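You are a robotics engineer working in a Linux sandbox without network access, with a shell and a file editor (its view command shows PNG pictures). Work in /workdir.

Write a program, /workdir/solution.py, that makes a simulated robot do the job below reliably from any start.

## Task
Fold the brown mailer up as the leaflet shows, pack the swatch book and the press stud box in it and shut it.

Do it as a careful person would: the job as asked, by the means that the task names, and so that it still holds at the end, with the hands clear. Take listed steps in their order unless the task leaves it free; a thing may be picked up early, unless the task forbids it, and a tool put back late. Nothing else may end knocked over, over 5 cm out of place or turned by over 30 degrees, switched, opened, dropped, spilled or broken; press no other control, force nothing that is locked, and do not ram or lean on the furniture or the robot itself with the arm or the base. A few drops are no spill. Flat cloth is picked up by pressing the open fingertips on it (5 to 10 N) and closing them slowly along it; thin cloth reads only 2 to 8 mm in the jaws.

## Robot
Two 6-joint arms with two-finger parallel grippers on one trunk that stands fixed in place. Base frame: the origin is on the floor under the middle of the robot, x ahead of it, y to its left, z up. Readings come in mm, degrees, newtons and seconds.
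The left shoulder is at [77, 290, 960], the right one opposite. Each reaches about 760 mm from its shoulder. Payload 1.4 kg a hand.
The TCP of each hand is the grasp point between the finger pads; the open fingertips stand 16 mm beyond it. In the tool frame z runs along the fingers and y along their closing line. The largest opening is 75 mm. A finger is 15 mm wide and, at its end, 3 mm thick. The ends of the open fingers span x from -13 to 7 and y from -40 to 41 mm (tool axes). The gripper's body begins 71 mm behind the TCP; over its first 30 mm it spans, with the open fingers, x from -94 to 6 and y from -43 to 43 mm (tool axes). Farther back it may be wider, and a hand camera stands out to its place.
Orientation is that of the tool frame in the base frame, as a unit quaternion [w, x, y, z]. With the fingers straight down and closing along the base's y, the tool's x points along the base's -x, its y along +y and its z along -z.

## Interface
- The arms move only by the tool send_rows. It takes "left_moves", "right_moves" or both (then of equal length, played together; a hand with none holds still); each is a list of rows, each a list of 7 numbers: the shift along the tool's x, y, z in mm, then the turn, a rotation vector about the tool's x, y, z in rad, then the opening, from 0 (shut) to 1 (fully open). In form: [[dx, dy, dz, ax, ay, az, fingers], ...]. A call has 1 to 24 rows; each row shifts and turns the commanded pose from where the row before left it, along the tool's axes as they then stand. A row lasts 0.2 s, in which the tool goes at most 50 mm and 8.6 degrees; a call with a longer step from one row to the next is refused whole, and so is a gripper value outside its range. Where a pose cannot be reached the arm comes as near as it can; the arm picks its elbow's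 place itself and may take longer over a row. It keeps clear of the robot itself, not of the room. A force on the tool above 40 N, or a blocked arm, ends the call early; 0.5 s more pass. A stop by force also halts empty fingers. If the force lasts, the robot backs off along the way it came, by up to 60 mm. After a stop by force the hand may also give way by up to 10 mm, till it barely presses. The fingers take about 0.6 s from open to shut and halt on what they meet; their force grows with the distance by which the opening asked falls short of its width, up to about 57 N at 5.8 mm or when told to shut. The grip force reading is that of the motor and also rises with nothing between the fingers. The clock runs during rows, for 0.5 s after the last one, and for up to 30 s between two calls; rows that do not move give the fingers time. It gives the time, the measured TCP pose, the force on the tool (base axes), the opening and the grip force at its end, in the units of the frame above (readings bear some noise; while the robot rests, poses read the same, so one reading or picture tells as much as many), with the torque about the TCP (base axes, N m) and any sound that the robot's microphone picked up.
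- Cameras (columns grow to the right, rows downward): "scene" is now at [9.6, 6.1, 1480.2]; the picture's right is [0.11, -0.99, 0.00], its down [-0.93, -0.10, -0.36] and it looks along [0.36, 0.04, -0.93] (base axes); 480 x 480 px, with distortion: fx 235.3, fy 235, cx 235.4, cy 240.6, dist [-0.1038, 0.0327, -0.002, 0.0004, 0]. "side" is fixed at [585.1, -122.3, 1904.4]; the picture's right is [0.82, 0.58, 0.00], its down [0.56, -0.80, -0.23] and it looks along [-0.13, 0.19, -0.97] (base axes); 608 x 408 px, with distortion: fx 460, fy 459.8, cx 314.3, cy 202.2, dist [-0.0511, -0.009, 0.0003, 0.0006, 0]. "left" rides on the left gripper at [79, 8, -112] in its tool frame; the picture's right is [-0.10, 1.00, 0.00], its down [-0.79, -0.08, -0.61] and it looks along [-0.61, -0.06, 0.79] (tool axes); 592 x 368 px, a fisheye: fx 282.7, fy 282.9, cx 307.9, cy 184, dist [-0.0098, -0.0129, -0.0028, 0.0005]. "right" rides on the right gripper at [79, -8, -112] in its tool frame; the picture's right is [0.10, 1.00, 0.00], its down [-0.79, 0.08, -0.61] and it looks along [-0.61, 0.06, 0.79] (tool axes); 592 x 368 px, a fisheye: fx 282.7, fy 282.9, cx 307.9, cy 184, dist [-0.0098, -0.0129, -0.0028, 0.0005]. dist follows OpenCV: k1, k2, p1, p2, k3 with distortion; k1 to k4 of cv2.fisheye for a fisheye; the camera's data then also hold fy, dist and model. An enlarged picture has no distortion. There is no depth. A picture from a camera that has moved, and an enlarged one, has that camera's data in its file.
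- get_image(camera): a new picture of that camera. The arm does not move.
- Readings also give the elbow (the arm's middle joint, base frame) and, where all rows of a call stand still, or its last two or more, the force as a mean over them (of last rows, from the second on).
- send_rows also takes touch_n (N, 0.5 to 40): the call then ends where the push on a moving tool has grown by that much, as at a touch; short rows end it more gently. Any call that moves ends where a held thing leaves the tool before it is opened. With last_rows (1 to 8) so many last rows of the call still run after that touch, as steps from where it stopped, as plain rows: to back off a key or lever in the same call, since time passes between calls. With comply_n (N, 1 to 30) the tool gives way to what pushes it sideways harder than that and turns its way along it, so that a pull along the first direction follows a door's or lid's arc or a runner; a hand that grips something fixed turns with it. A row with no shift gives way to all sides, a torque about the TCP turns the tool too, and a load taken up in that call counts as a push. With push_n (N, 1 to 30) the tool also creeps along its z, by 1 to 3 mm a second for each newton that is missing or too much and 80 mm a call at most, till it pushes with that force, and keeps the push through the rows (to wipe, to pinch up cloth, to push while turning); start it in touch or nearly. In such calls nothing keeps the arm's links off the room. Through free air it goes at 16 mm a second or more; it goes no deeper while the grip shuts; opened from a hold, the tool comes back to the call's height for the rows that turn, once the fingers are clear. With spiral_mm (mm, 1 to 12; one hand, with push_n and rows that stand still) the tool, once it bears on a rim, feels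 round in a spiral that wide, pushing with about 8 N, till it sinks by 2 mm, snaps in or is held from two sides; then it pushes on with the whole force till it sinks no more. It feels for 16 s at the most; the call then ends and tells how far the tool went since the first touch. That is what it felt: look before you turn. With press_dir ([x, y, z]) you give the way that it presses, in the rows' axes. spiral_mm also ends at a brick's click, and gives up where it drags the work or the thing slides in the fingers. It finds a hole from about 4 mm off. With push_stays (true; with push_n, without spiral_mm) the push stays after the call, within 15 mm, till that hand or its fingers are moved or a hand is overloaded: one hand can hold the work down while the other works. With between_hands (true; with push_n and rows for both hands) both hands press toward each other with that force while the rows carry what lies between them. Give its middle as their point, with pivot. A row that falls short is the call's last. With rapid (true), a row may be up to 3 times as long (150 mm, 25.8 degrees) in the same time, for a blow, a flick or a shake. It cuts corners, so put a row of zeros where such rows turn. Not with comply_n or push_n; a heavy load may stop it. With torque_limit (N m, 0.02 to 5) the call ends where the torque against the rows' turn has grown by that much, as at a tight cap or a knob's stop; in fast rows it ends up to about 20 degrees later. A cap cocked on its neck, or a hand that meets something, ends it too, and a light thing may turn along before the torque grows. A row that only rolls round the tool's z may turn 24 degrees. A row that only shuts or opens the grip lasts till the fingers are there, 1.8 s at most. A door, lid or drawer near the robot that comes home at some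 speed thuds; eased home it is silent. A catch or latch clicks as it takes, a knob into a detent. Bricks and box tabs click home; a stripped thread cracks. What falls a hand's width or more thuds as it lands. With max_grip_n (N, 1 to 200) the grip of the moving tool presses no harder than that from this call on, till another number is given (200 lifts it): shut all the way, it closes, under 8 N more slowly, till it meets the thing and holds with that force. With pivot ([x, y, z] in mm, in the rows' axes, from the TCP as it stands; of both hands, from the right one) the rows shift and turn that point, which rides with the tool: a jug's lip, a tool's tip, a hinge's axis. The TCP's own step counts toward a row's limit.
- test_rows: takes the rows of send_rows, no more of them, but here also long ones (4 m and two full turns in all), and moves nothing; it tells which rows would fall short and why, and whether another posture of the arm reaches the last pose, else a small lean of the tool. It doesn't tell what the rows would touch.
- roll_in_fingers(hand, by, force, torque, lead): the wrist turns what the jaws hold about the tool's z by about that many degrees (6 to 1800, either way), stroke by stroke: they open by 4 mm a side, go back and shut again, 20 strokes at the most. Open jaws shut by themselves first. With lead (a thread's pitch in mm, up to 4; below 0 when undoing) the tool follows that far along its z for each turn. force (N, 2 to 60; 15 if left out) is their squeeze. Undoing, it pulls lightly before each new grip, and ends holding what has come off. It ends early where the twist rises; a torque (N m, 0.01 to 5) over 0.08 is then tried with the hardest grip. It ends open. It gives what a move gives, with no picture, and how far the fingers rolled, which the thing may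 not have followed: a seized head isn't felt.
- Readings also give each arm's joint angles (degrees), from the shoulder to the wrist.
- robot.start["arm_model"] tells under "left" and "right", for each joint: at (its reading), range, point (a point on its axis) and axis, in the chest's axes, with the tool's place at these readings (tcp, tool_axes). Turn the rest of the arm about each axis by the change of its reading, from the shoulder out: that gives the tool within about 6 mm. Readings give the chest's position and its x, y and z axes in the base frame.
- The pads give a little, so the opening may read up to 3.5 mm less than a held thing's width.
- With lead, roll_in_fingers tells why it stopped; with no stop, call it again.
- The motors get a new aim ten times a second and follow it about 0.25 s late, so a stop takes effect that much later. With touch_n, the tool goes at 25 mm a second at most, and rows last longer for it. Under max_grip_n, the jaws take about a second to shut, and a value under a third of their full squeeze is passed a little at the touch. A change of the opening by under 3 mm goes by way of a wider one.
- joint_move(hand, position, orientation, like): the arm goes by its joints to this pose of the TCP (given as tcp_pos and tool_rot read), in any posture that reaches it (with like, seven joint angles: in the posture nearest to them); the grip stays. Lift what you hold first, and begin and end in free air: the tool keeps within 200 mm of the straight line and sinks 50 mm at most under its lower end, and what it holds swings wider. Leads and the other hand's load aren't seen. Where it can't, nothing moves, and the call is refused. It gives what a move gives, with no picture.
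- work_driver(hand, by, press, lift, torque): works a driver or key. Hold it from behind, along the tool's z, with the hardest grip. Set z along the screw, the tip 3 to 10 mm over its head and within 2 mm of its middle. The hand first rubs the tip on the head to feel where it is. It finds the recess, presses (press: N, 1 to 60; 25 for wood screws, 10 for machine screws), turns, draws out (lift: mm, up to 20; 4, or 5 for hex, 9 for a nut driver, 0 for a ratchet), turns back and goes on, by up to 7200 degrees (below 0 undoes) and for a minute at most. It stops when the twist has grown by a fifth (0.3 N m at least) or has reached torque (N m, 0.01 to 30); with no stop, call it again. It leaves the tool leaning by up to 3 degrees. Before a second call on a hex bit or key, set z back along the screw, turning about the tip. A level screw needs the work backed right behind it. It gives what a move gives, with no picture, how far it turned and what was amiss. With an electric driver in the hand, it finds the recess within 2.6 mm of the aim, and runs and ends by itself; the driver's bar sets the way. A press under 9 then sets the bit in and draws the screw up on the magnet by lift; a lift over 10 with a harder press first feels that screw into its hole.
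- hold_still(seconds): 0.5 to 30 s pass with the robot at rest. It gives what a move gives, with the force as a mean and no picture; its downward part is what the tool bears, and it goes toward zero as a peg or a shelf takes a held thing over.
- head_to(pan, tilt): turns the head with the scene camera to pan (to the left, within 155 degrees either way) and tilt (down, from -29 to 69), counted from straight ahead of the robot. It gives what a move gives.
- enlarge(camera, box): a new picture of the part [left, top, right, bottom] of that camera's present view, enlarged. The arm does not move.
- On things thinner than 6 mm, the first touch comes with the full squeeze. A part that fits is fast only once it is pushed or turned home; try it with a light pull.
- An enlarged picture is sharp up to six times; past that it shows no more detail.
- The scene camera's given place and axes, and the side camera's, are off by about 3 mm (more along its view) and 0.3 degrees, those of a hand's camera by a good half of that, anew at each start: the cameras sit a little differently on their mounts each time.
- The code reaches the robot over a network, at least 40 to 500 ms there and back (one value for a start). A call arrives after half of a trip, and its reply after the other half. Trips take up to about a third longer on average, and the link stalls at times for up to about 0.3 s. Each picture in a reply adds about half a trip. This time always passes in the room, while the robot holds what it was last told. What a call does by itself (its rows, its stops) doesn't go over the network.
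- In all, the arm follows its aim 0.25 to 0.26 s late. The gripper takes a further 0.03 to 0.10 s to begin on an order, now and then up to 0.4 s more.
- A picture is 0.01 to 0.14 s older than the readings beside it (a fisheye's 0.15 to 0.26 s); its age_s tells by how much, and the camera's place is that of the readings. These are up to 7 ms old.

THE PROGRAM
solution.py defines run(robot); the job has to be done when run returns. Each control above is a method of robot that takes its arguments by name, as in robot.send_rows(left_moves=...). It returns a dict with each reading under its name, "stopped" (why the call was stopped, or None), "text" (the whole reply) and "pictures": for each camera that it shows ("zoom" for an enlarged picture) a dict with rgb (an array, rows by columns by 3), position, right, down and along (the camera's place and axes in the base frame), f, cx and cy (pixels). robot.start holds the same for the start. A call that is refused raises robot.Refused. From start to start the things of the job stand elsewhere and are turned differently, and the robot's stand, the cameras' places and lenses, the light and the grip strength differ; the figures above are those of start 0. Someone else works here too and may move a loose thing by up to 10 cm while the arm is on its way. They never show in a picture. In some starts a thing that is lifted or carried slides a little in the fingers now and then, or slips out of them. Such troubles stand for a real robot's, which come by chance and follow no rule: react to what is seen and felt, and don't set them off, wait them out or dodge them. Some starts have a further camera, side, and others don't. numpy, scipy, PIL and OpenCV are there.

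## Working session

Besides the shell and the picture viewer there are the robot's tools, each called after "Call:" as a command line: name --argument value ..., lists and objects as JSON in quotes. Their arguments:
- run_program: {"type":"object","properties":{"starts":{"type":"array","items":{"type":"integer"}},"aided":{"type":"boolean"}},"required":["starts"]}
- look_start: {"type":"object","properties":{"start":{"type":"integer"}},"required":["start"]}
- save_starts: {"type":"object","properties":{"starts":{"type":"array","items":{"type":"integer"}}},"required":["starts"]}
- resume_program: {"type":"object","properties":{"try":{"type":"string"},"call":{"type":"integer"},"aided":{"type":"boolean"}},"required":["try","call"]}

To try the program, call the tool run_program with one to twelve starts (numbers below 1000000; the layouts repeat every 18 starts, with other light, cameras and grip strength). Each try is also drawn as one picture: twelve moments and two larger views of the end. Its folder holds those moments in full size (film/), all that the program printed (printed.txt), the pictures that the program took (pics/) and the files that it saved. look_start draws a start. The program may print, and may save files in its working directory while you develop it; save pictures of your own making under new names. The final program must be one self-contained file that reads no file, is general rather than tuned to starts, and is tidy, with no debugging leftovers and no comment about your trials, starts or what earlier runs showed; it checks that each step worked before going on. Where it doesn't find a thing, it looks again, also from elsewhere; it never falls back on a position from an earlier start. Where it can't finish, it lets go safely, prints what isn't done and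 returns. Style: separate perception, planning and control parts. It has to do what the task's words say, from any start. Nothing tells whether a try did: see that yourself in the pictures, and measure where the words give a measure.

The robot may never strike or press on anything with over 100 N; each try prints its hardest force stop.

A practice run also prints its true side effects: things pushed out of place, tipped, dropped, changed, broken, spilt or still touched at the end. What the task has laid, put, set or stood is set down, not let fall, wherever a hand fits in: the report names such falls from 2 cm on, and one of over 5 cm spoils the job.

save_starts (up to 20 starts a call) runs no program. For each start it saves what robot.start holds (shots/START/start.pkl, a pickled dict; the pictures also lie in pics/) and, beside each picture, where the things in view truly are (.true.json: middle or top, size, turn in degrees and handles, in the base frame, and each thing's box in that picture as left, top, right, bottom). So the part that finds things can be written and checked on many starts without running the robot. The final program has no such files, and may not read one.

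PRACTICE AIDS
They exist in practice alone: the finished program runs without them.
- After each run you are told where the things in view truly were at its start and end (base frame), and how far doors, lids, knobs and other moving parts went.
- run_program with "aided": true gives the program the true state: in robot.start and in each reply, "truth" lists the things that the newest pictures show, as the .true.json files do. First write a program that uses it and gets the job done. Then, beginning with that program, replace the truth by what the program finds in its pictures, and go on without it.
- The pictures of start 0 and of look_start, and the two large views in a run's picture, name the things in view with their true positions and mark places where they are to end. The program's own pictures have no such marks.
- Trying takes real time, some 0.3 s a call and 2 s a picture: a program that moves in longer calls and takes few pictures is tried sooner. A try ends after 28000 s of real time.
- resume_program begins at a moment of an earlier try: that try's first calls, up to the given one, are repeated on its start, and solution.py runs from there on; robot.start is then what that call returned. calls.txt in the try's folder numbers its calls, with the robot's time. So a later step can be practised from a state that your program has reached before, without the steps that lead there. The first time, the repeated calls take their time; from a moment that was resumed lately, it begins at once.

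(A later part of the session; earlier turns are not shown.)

View /workdir/pics/all_side_0.png

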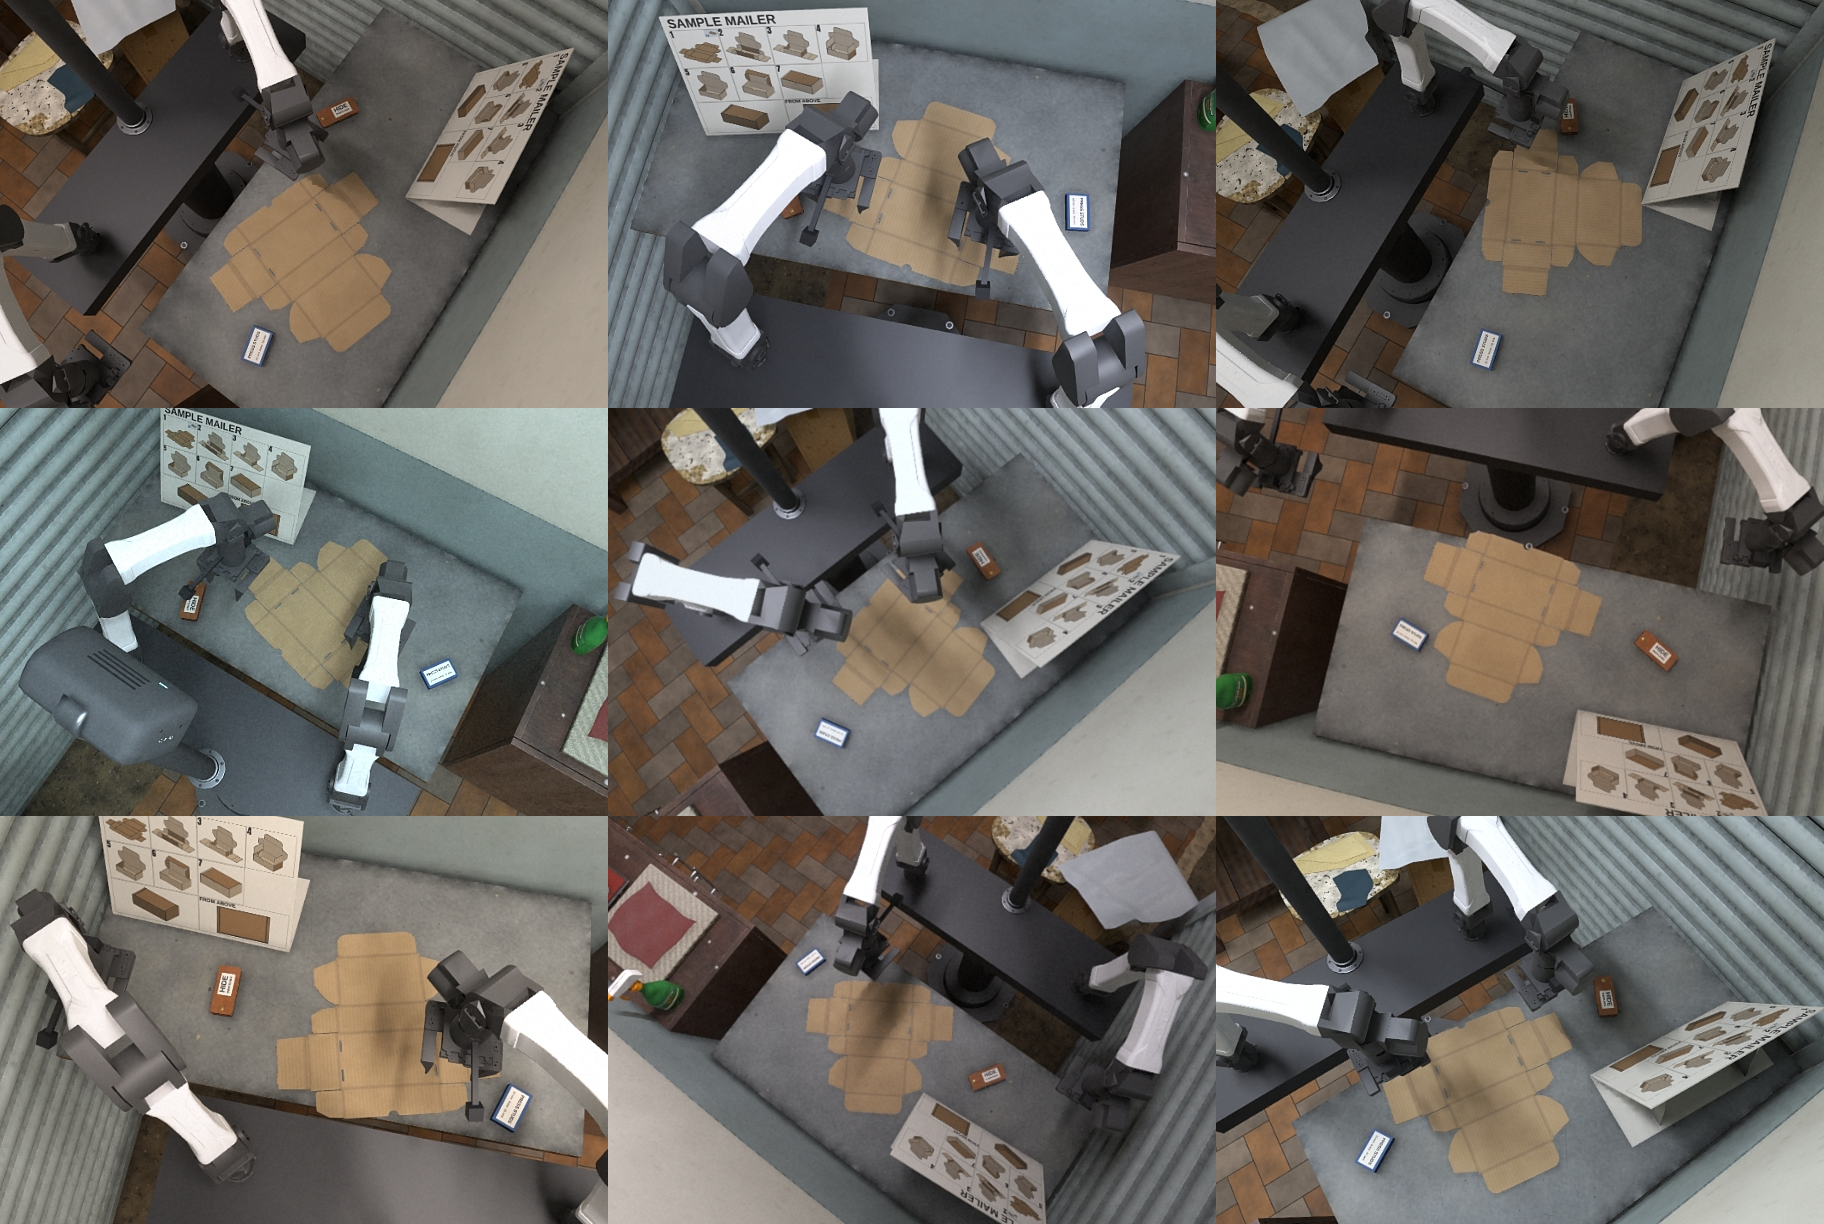

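View /workdir/pics/all_scene_0.png

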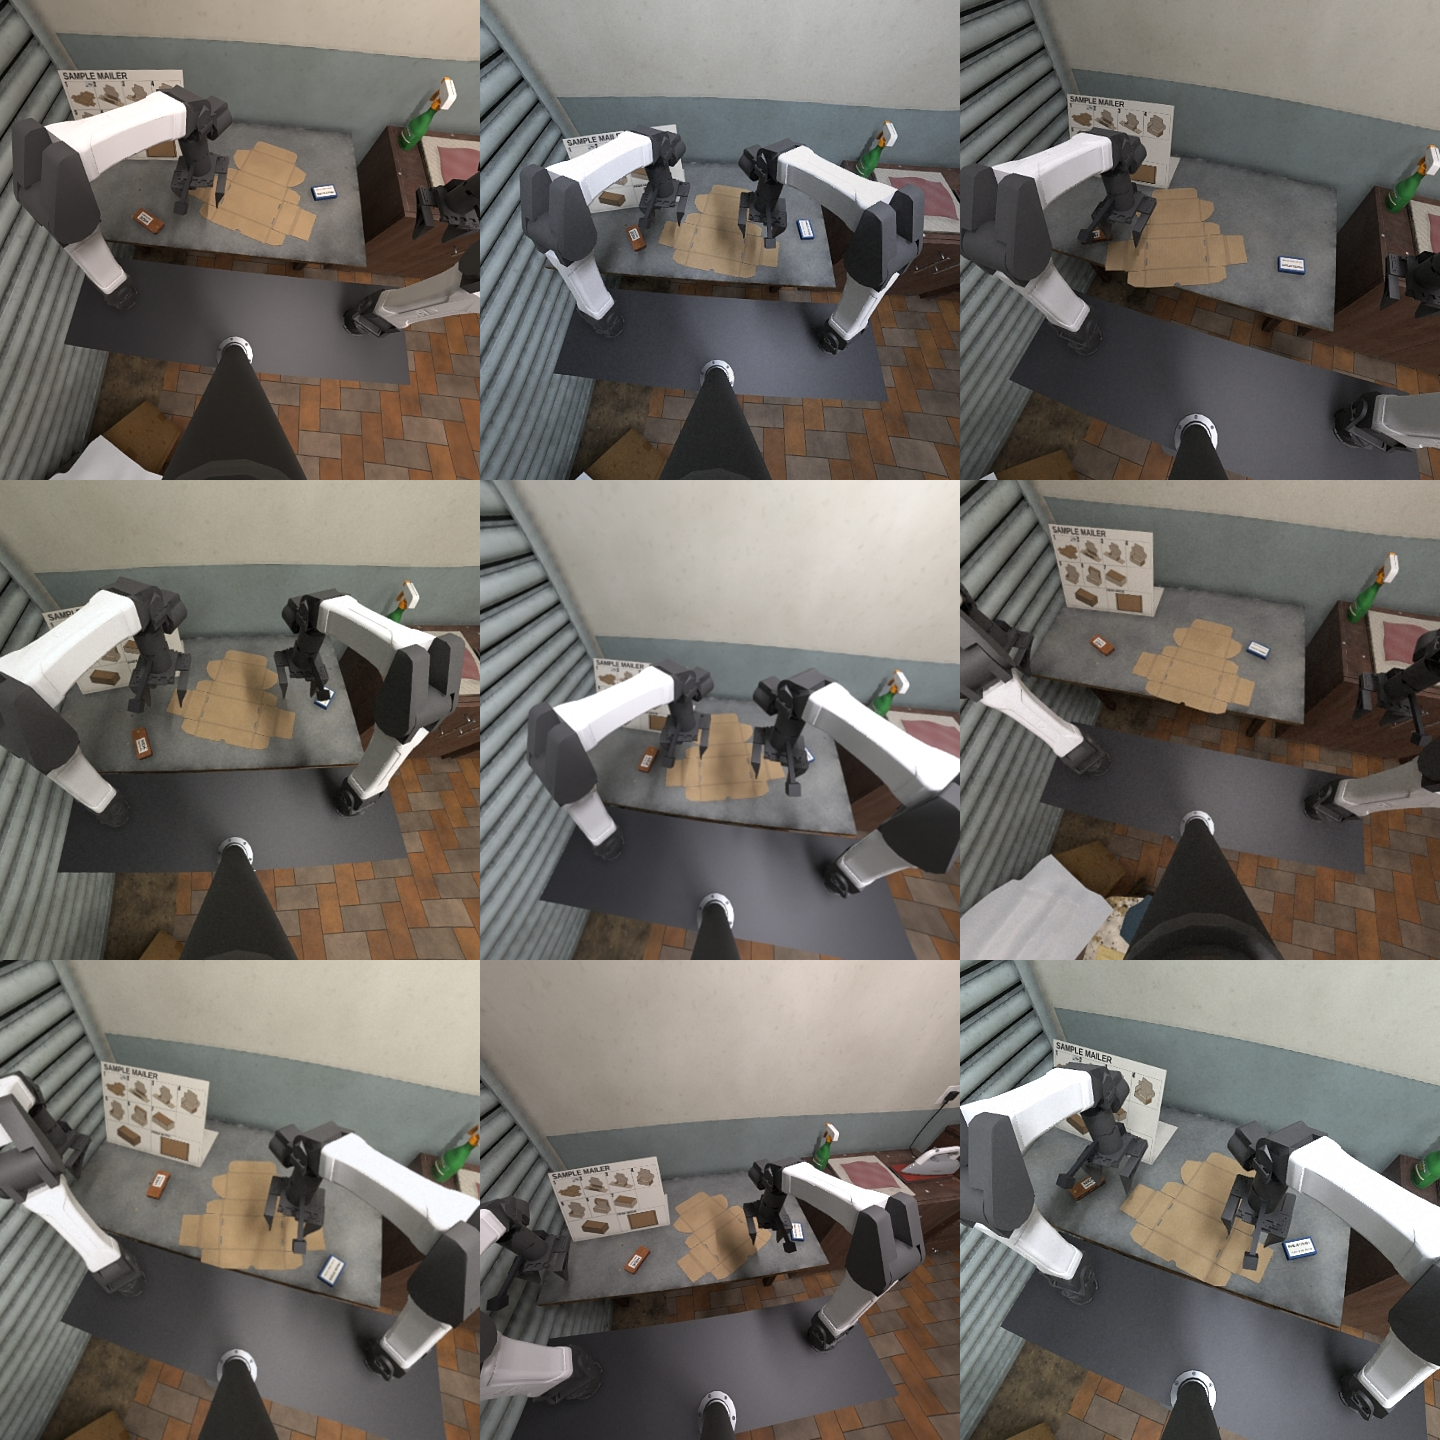

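View /workdir/pics/all_side_1.png

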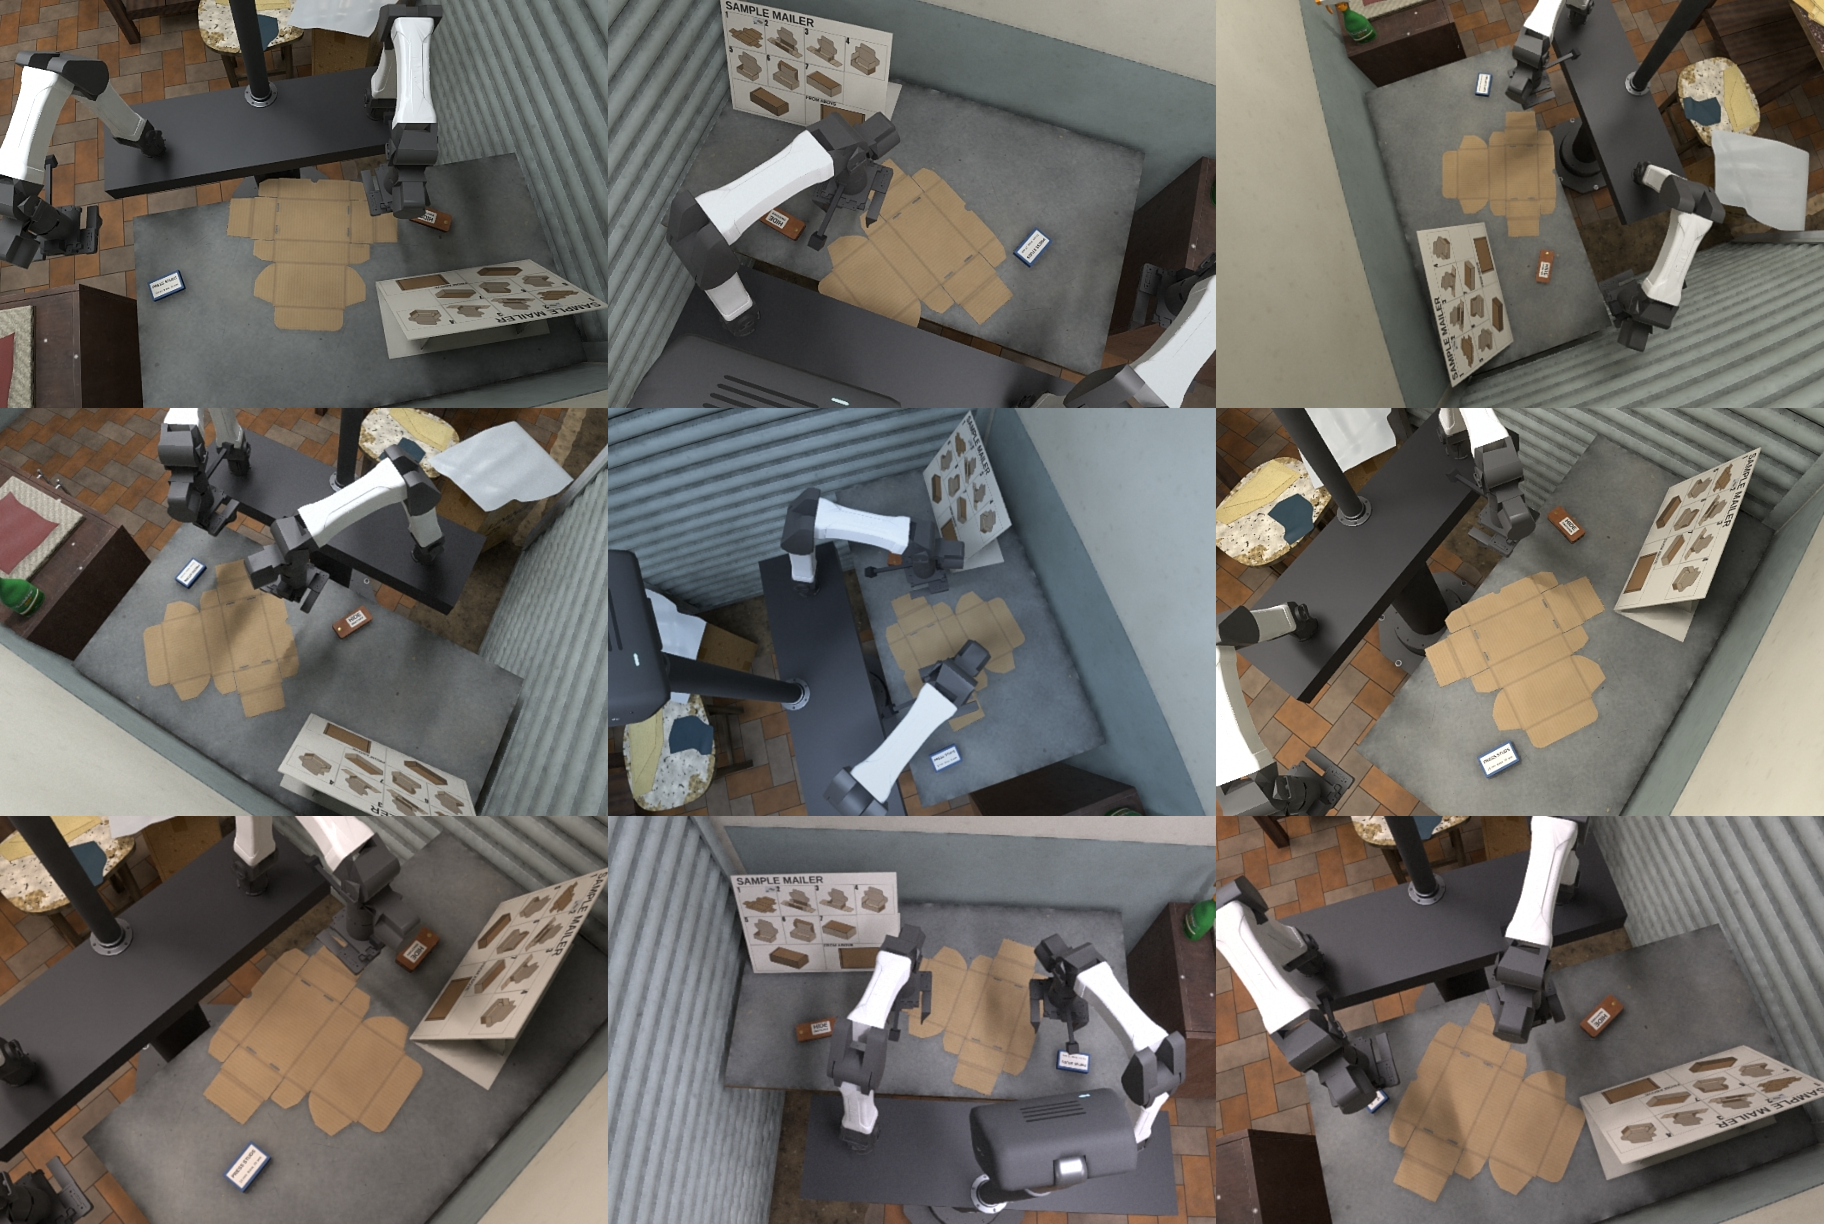

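View /workdir/pics/all_scene_1.png

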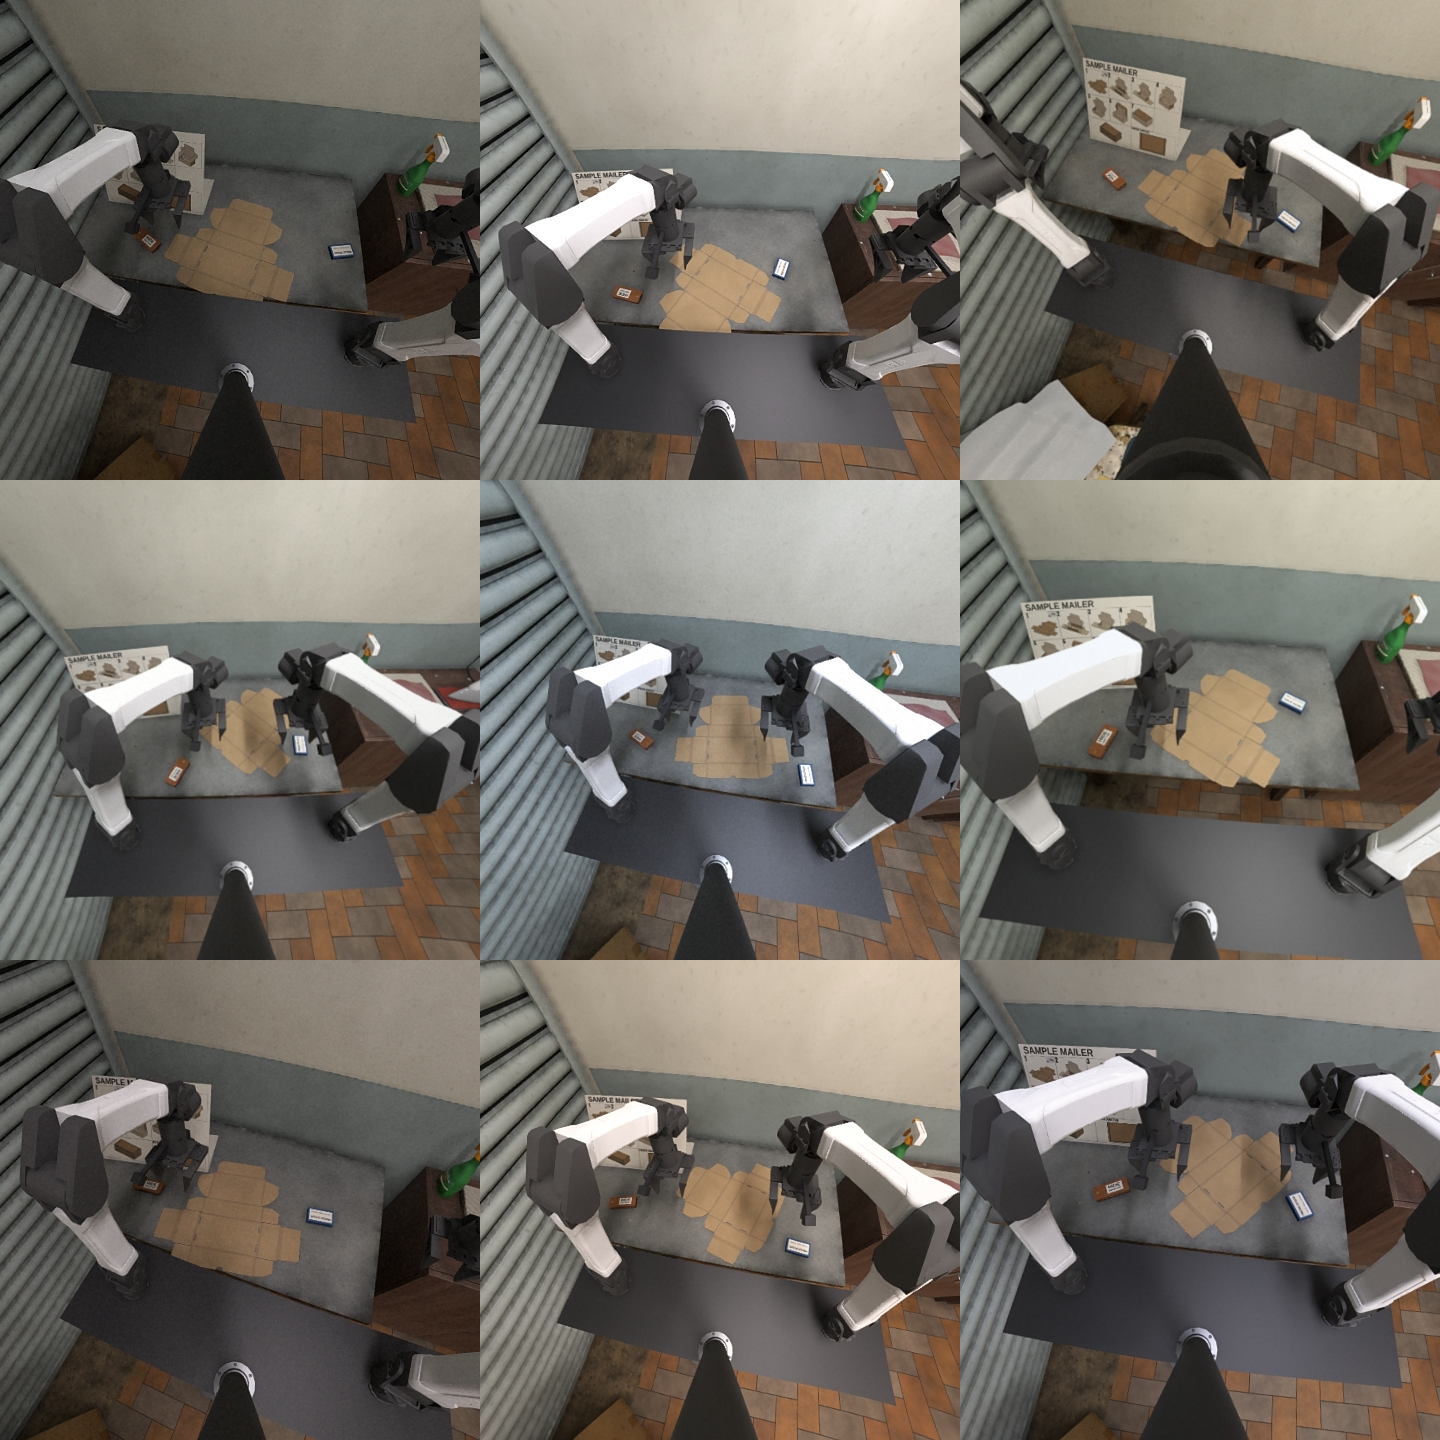

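```bash
cd /workdir; cat > solution.py <<'E'
import pickle,time
def run(robot):
    print([a for a in dir(robot) if not a.startswith('_')])
    t=time.time()
    r=robot.enlarge(camera='scene',box=[85,40,205,140]); print(r['text']); print({k:(v if k!='rgb' else v.shape) for k,v in r['pictures']['zoom'].items()})
    r=robot.enlarge(camera='scene',box=[85,45,145,105])
    r=robot.enlarge(camera='scene',box=[135,50,195,110])
    r=robot.enlarge(camera='scene',box=[165,120,305,250])
    print(r.get('truth'))
    r=robot.enlarge(camera='side',box=[195,110,400,310])
    print(r.get('truth'))
    r=robot.enlarge(camera='side',box=[200,115,300,215])
    r=robot.enlarge(camera='side',box=[210,200,330,300])
    print(r.get('truth'))
    r=robot.send_rows(right_moves=[[0,0,0,0,0,0,0]]*5)
    print(r['text'],r.keys(),r['pictures'].keys())
    r=robot.hold_still(seconds=0.5)
    print(r['text'],r.keys())
    r=robot.test_rows(right_moves=[[0,0,900,0,0,0,0]])
    print(r)
    print(time.time()-t)
E
```

```text
(no output)
```

Call:
run_program --starts '[5]' --aided true

```text
start 5: the program ran to its end; ended at 7 s after 10 calls; force stops 0; side effects: none; picture: runs/002_start5/film.png
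truly, at the start (base frame, mm): brown mailer middle [456.0, 117.0, 741.0], turned -97.0 degrees; swatch book middle [532.0, 516.0, 748.0], turned 62.0 degrees; brown mailer inside top [460.0, 117.0, 743.0], turned -97.0 degrees; press stud box middle [630.0, -116.0, 749.0], turned 72.0 degrees; brown mailer right inner wall middle [433.0, -82.0, 741.0], turned to 0.0 degrees (shut 90.0, open 0.0); brown mailer left inner wall middle [479.0, 317.0, 741.0], turned to 0.0 degrees (shut 90.0, open 0.0); brown mailer right wall top middle [437.0, -49.0, 741.0], turned to 0.0 degrees (shut 90.0, open 0.0); brown mailer left front ear middle [383.0, 253.0, 741.0], turned to -0.0 degrees (shut 90.0, open 0.0); brown mailer left wall top middle [475.0, 284.0, 741.0], turned to 0.0 degrees (shut 90.0, open 0.0)
truly, at the end (base frame, mm): brown mailer middle [456.0, 117.0, 741.0], turned -97.0 degrees; swatch book middle [532.0, 516.0, 748.0], turned 62.0 degrees; brown mailer inside top [460.0, 117.0, 743.0], turned -97.0 degrees; press stud box middle [630.0, -116.0, 749.0], turned 72.0 degrees; brown mailer right inner wall middle [433.0, -82.0, 741.0], turned to 0.0 degrees (shut 90.0, open 0.0); brown mailer left inner wall middle [479.0, 317.0, 741.0], turned to 0.0 degrees (shut 90.0, open 0.0); brown mailer right wall top middle [437.0, -49.0, 741.0], turned to 0.0 degrees (shut 90.0, open 0.0); brown mailer left front ear middle [383.0, 253.0, 741.0], turned to -0.0 degrees (shut 90.0, open 0.0); brown mailer left wall top middle [475.0, 284.0, 741.0], turned to 0.0 degrees (shut 90.0, open 0.0)
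truly, parts that move: brown mailer right inner wall turns from 90 (shut) to 0 (open) degrees: 0 at the start, 0 to 0 on the way, 0 at the end; brown mailer left inner wall turns from 90 (shut) to 0 (open) degrees: 0 at the start, 0 to 0 on the way, 0 at the end; brown mailer right wall top turns from 90 (shut) to 0 (open) degrees: 0 at the start, 0 to 0 on the way, 0 at the end; brown mailer left front ear turns from 90 (shut) to 0 (open) degrees: -0 at the start, -0 to -0 on the way, -0 at the end; brown mailer left wall top turns from 90 (shut) to 0 (open) degrees: 0 at the start, 0 to 0 on the way, 0 at the end
, 0.0], [0.0, 0.0, 1.0]]
head pan, tilt: [11.6, 68.8] dict_keys(['stopped', 'text', 'time_s', 'left_tcp_pos', 'left_tool_rot', 'left_contact_force', 'left_mean force', 'left_moment', 'left_width', 'left_grip_force', 'left_joint angles', 'left_elbow', 'right_tcp_pos', 'right_tool_rot', 'right_contact_force', 'right_mean force', 'right_moment', 'right_width', 'right_grip_force', 'right_joint angles', 'right_elbow', 'chest position', 'chest axes', 'head pan, tilt', 'truth', 'pictures'])
{'stopped': None, 'text': 'right hand would fall short: row 1 (row 1: joint 2 at its end (1 is at the shoulder); short by 297.0 mm and 0.0 degrees; no clear posture reaches the last pose from here)', 'right hand would fall short': 'row 1 (row 1: joint 2 at its end (1 is at the shoulder); short by 297.0 mm and 0.0 degrees; no clear posture reaches the last pose from here)', 'truth': [{'name': 'brown mailer', 'centre': [456.0, 117.0, 741.0], 'size': [206.0, 118.0, 3.0], 'yaw': -97.0, 'tilt': 0, 'foot_top_z': [740.0, 743.0]}, {'name': 'swatch book', 'centre': [532.0, 516.0, 748.0], 'size': [110.0, 49.0, 17.0], 'yaw': 62.0, 'tilt': 0, 'foot_top_z': [740.0, 757.0]}, {'name': 'brown mailer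 inside', 'top': [460.0, 117.0, 743.0], 'size': [162.0, 91.0], 'yaw': -97.0}, {'name': 'press stud box', 'centre': [630.0, -116.0, 749.0], 'size': [85.0, 52.0, 18.0], 'yaw': 72.0, 'tilt': 0, 'foot_top_z': [740.0, 758.0]}, {'name': 'brown mailer right inner wall', 'centre': [433.0, -82.0, 741.0], 'handles': [[430.0, -105.0, 741.0]], 'moves': 'turns', 'axis': [-0.99, 0.11, 0.0], 'pivot': [436.0, -53.0, 741.0], 'now': 0.0, 'shut_open': [90.0, 0.0]}, {'name': 'brown mailer left inner wall', 'centre': [479.0, 317.0, 741.0], 'handles': [[481.0, 339.0, 741.0]], 'moves': 'turns', 'axis': [0.99, -0.11, 0.0], 'pivot': [475.0, 287.0, 741.0], 'now': 0.0, 'shut_open': [90.0, 0.0]}, {'name': 'brown mailer right wall top', 'centre': [437.0, -49.0, 741.0], 'moves': 'turns', 'axis': [-0.99, 0.11, 0.0], 'pivot': [437.0, -46.0, 741.0], 'now': 0.0, 'shut_open': [90.0, 0.0]}, {'name': 'brown mailer left front ear', 'centre': [383.0, 253.0, 741.0], 'handles': [[389.0, 273.0, 741.0]], 'moves': 'turns', 'axis': [0.99, -0.11, 0.0], 'pivot': [378.0, 227.0, 741.0], 'now': -0.0, 'shut_open': [90.0, 0.0]}, {'name': 'brown mailer left wall top', 'centre': [475.0, 284.0, 741.0], 'moves': 'turns', 'axis': [0.99, -0.11, 0.0], 'pivot': [475.0, 281.0, 741.0], 'now': 0.0, 'shut_open': [90.0, 0.0]}], 'pictures': {}}
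8.394158124923706
```

```bash
cd /workdir; ls runs/002_start5 runs/002_start5/pics; cut -c1-330 runs/002_start5/printed.txt | head -70; cat runs/002_start5/calls.txt; python3 -c "
from PIL import Image
import glob
for f in sorted(glob.glob('runs/002_start5/pics/*.png')+glob.glob('runs/002_start5/film/*')): print(f,Image.open(f).size)"
```

```text
runs/002_start5:
calls.txt
film
film.png
pics
printed.txt
solution.py

runs/002_start5/pics:
000_left.json
000_left.png
000_right.json
000_right.png
000_scene.json
000_scene.png
000_side.json
000_side.png
001_zoom.json
001_zoom.png
002_zoom.json
002_zoom.png
003_zoom.json
003_zoom.png
004_zoom.json
004_zoom.png
005_zoom.json
005_zoom.png
006_zoom.json
006_zoom.png
007_zoom.json
007_zoom.png
['Refused', 'start']
3.63 times; it has an f, cx and cy of its own
{'position': array([   8.8,   11.2, 1480.2]), 'right': array([ 0.2003, -0.9797,  0.    ]), 'down': array([-0.9132, -0.1866, -0.3624]), 'along': array([ 0.355 ,  0.0726, -0.932 ]), 'f': 814.9, 'cx': 592.4, 'cy': 820.1, 'age_s': 0.038, 'rgb': (480, 480, 3)}
[{'name': 'brown mailer', 'centre': [456.0, 117.0, 741.0], 'size': [206.0, 118.0, 3.0], 'yaw': -97.0, 'tilt': 0, 'foot_top_z': [740.0, 743.0]}, {'name': 'swatch book', 'centre': [532.0, 516.0, 748.0], 'size': [110.0, 49.0, 17.0], 'yaw': 62.0, 'tilt': 0, 'foot_top_z': [740.0, 757.0]}, {'name': 'brown mailer inside', 'top': [460.0
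[{'name': 'brown mailer', 'centre': [456.0, 117.0, 741.0], 'size': [206.0, 118.0, 3.0], 'yaw': -97.0, 'tilt': 0, 'foot_top_z': [740.0, 743.0]}, {'name': 'swatch book', 'centre': [532.0, 516.0, 748.0], 'size': [110.0, 49.0, 17.0], 'yaw': 62.0, 'tilt': 0, 'foot_top_z': [740.0, 757.0]}, {'name': 'brown mailer inside', 'top': [460.0
[{'name': 'brown mailer', 'centre': [456.0, 117.0, 741.0], 'size': [206.0, 118.0, 3.0], 'yaw': -97.0, 'tilt': 0, 'foot_top_z': [740.0, 743.0]}, {'name': 'swatch book', 'centre': [532.0, 516.0, 748.0], 'size': [110.0, 49.0, 17.0], 'yaw': 62.0, 'tilt': 0, 'foot_top_z': [740.0, 757.0]}, {'name': 'brown mailer inside', 'top': [460.0
time_s: 5.4
left_tcp_pos: [253.0, 592.5, 953.6]
left_tool_rot: [0.0, -0.002, 1.0, 0.006]
left_contact_force: [0.1, 0.1, 0.3]
left_mean force: [0.04, -0.12, -0.13]
left_moment: [0.02, 0.03, 0.0]
left_width: 75.0
left_grip_force: 0.2
left_joint angles: [-50.8, 22.8, 0.0, 83.1, 73.6, 90.5, -50.6]
left_elbow: [136.8, 394.9, 1203.0]
right_tcp_pos: [299.1, -398.1, 950.8]
right_tool_rot: [-0.004, 0.001, 1.0, -0.004]
right_contact_force: [-0.5, 0.3, 0.8]
right_mean force: [-0.09, -0.05, -0.07]
right_moment: [-0.04, -0.02, 0.02]
right_width: 0.0
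right_grip_force: 43.8
right_joint angles: [-18.8, 6.6, 0.0, 104.4, 69.3, 90.6, -18.7]
right_elbow: [108.0, -315.9, 1222.0]
right joints allow a turn about the tool's z of: [140.0, -100.0]
chest position: [-0.0, -0.1, 960.1]
chest axes: [[1.0, 0.0, 0.0], [0.0, 1.0, 0.0], [0.0, 0.0, 1.0]]
head pan, tilt: [11.6, 68.8] dict_keys(['stopped', 'text', 'time_s', 'left_tcp_pos', 'left_tool_rot', 'left_contact_force', 'left_mean force', 'left_moment', 'left_width', 'left_grip_force', 'left_joint angles', 'left_elbow', 'right_tcp_pos', 'right_tool_rot', 'right_contact_force', 'right_mean force', 'right_moment', 'right_wid
time_s: 6.7
left_tcp_pos: [253.0, 592.5, 953.6]
left_tool_rot: [0.0, -0.002, 1.0, 0.006]
left_contact_force: [0.5, -0.1, 0.0]
left_mean force: [-0.2, 0.08, 0.04]
left_moment: [-0.02, 0.02, 0.02]
left_width: 75.0
left_grip_force: 0.0
left_joint angles: [-50.8, 22.8, 0.0, 83.1, 73.6, 90.5, -50.6]
left_elbow: [136.8, 394.9, 1203.0]
right_tcp_pos: [299.1, -398.1, 950.8]
right_tool_rot: [-0.004, 0.001, 1.0, -0.004]
right_contact_force: [-0.2, -0.3, -0.7]
right_mean force: [-0.19, -0.29, 0.07]
right_moment: [0.01, -0.01, 0.0]
right_width: 0.0
right_grip_force: 42.9
right_joint angles: [-18.8, 6.6, 0.0, 104.4, 69.3, 90.6, -18.7]
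right_elbow: [108.0, -315.9, 1222.0]
chest position: [-0.0, -0.1, 960.1]
chest axes: [[1.0, 0.0, 0.0], [0.0, 1.0, 0.0], [0.0, 0.0, 1.0]]
head pan, tilt: [11.6, 68.8] dict_keys(['stopped', 'text', 'time_s', 'left_tcp_pos', 'left_tool_rot', 'left_contact_force', 'left_mean force', 'left_moment', 'left_width', 'left_grip_force', 'left_joint angles', 'left_elbow', 'right_tcp_pos', 'right_tool_rot', 'right_contact_force', 'right_mean force', 'right_moment', 'right_wid
{'stopped': None, 'text': 'right hand would fall short: row 1 (row 1: joint 2 at its end (1 is at the shoulder); short by 297.0 mm and 0.0 degrees; no clear posture reaches the last pose from here)', 'right hand would fall short': 'row 1 (row 1: joint 2 at its end (1 is at the shoulder); short by 297.0 mm and 0.0 degrees; no cle
8.394158124923706
1 0.2 s enlarge
2 0.7 s enlarge
3 1.1 s enlarge
4 1.6 s enlarge
5 2.1 s enlarge
6 2.5 s enlarge
7 3.0 s enlarge
8 5.4 s send_rows
9 6.7 s hold_still
10 7.0 s test_rows
runs/002_start5/film/00_0s.png (640, 400)
runs/002_start5/film/01_0s.png (640, 400)
runs/002_start5/film/02_0s.png (640, 400)
runs/002_start5/film/03_5s.png (640, 400)
runs/002_start5/film/04_5s.png (640, 400)
runs/002_start5/film/05_5s.png (640, 400)
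runs/002_start5/film/06_5s.png (640, 400)
runs/002_start5/film/07_5s.png (640, 400)
runs/002_start5/film/08_5s.png (640, 400)
runs/002_start5/film/09_7s.png (640, 400)
runs/002_start5/film/10_7s.png (640, 400)
runs/002_start5/film/11_7s.png (640, 400)
runs/002_start5/pics/000_left.png (592, 368)
runs/002_start5/pics/000_right.png (592, 368)
runs/002_start5/pics/000_scene.png (480, 480)
runs/002_start5/pics/000_side.png (608, 408)
runs/002_start5/pics/001_zoom.png (480, 480)
runs/002_start5/pics/002_zoom.png (480, 480)
runs/002_start5/pics/003_zoom.png (480, 480)
runs/002_start5/pics/004_zoom.png (480, 480)
runs/002_start5/pics/005_zoom.png (608, 410)
runs/002_start5/pics/006_zoom.png (608, 410)
runs/002_start5/pics/007_zoom.png (608, 410)
```

```bash
cd /workdir; mkdir -p tools; cat > tools/mont.py <<'E'
#!/usr/bin/env python3
"""mont.py out cols scale files..."""
import sys
from PIL import Image, ImageDraw
out,cols,sc=sys.argv[1],int(sys.argv[2]),float(sys.argv[3])
ims=[Image.open(f).convert('RGB') for f in sys.argv[4:]]
ims=[i.resize((int(i.width*sc),int(i.height*sc)),Image.LANCZOS) for i in ims]
w=max(i.width for i in ims);h=max(i.height for i in ims)
rows=(len(ims)+cols-1)//cols
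M=Image.new('RGB',(w*cols,h*rows))
for k,i in enumerate(ims):
    ImageDraw.Draw(i).text((3,3),sys.argv[4+k].split('/')[-1],fill=(255,255,0))
    M.paste(i,((k%cols)*w,(k//cols)*h))
M.save(out)
E
chmod +x tools/mont.py; P=runs/002_start5/pics; tools/mont.py pics/m.png 2 1.6 $P/002_zoom.png $P/003_zoom.png;  tools/mont.py pics/m2.png 2 1.2 $P/005_zoom.png $P/006_zoom.png $P/007_zoom.png runs/002_start5/film/11_7s.png
```

```text
(no output)
```

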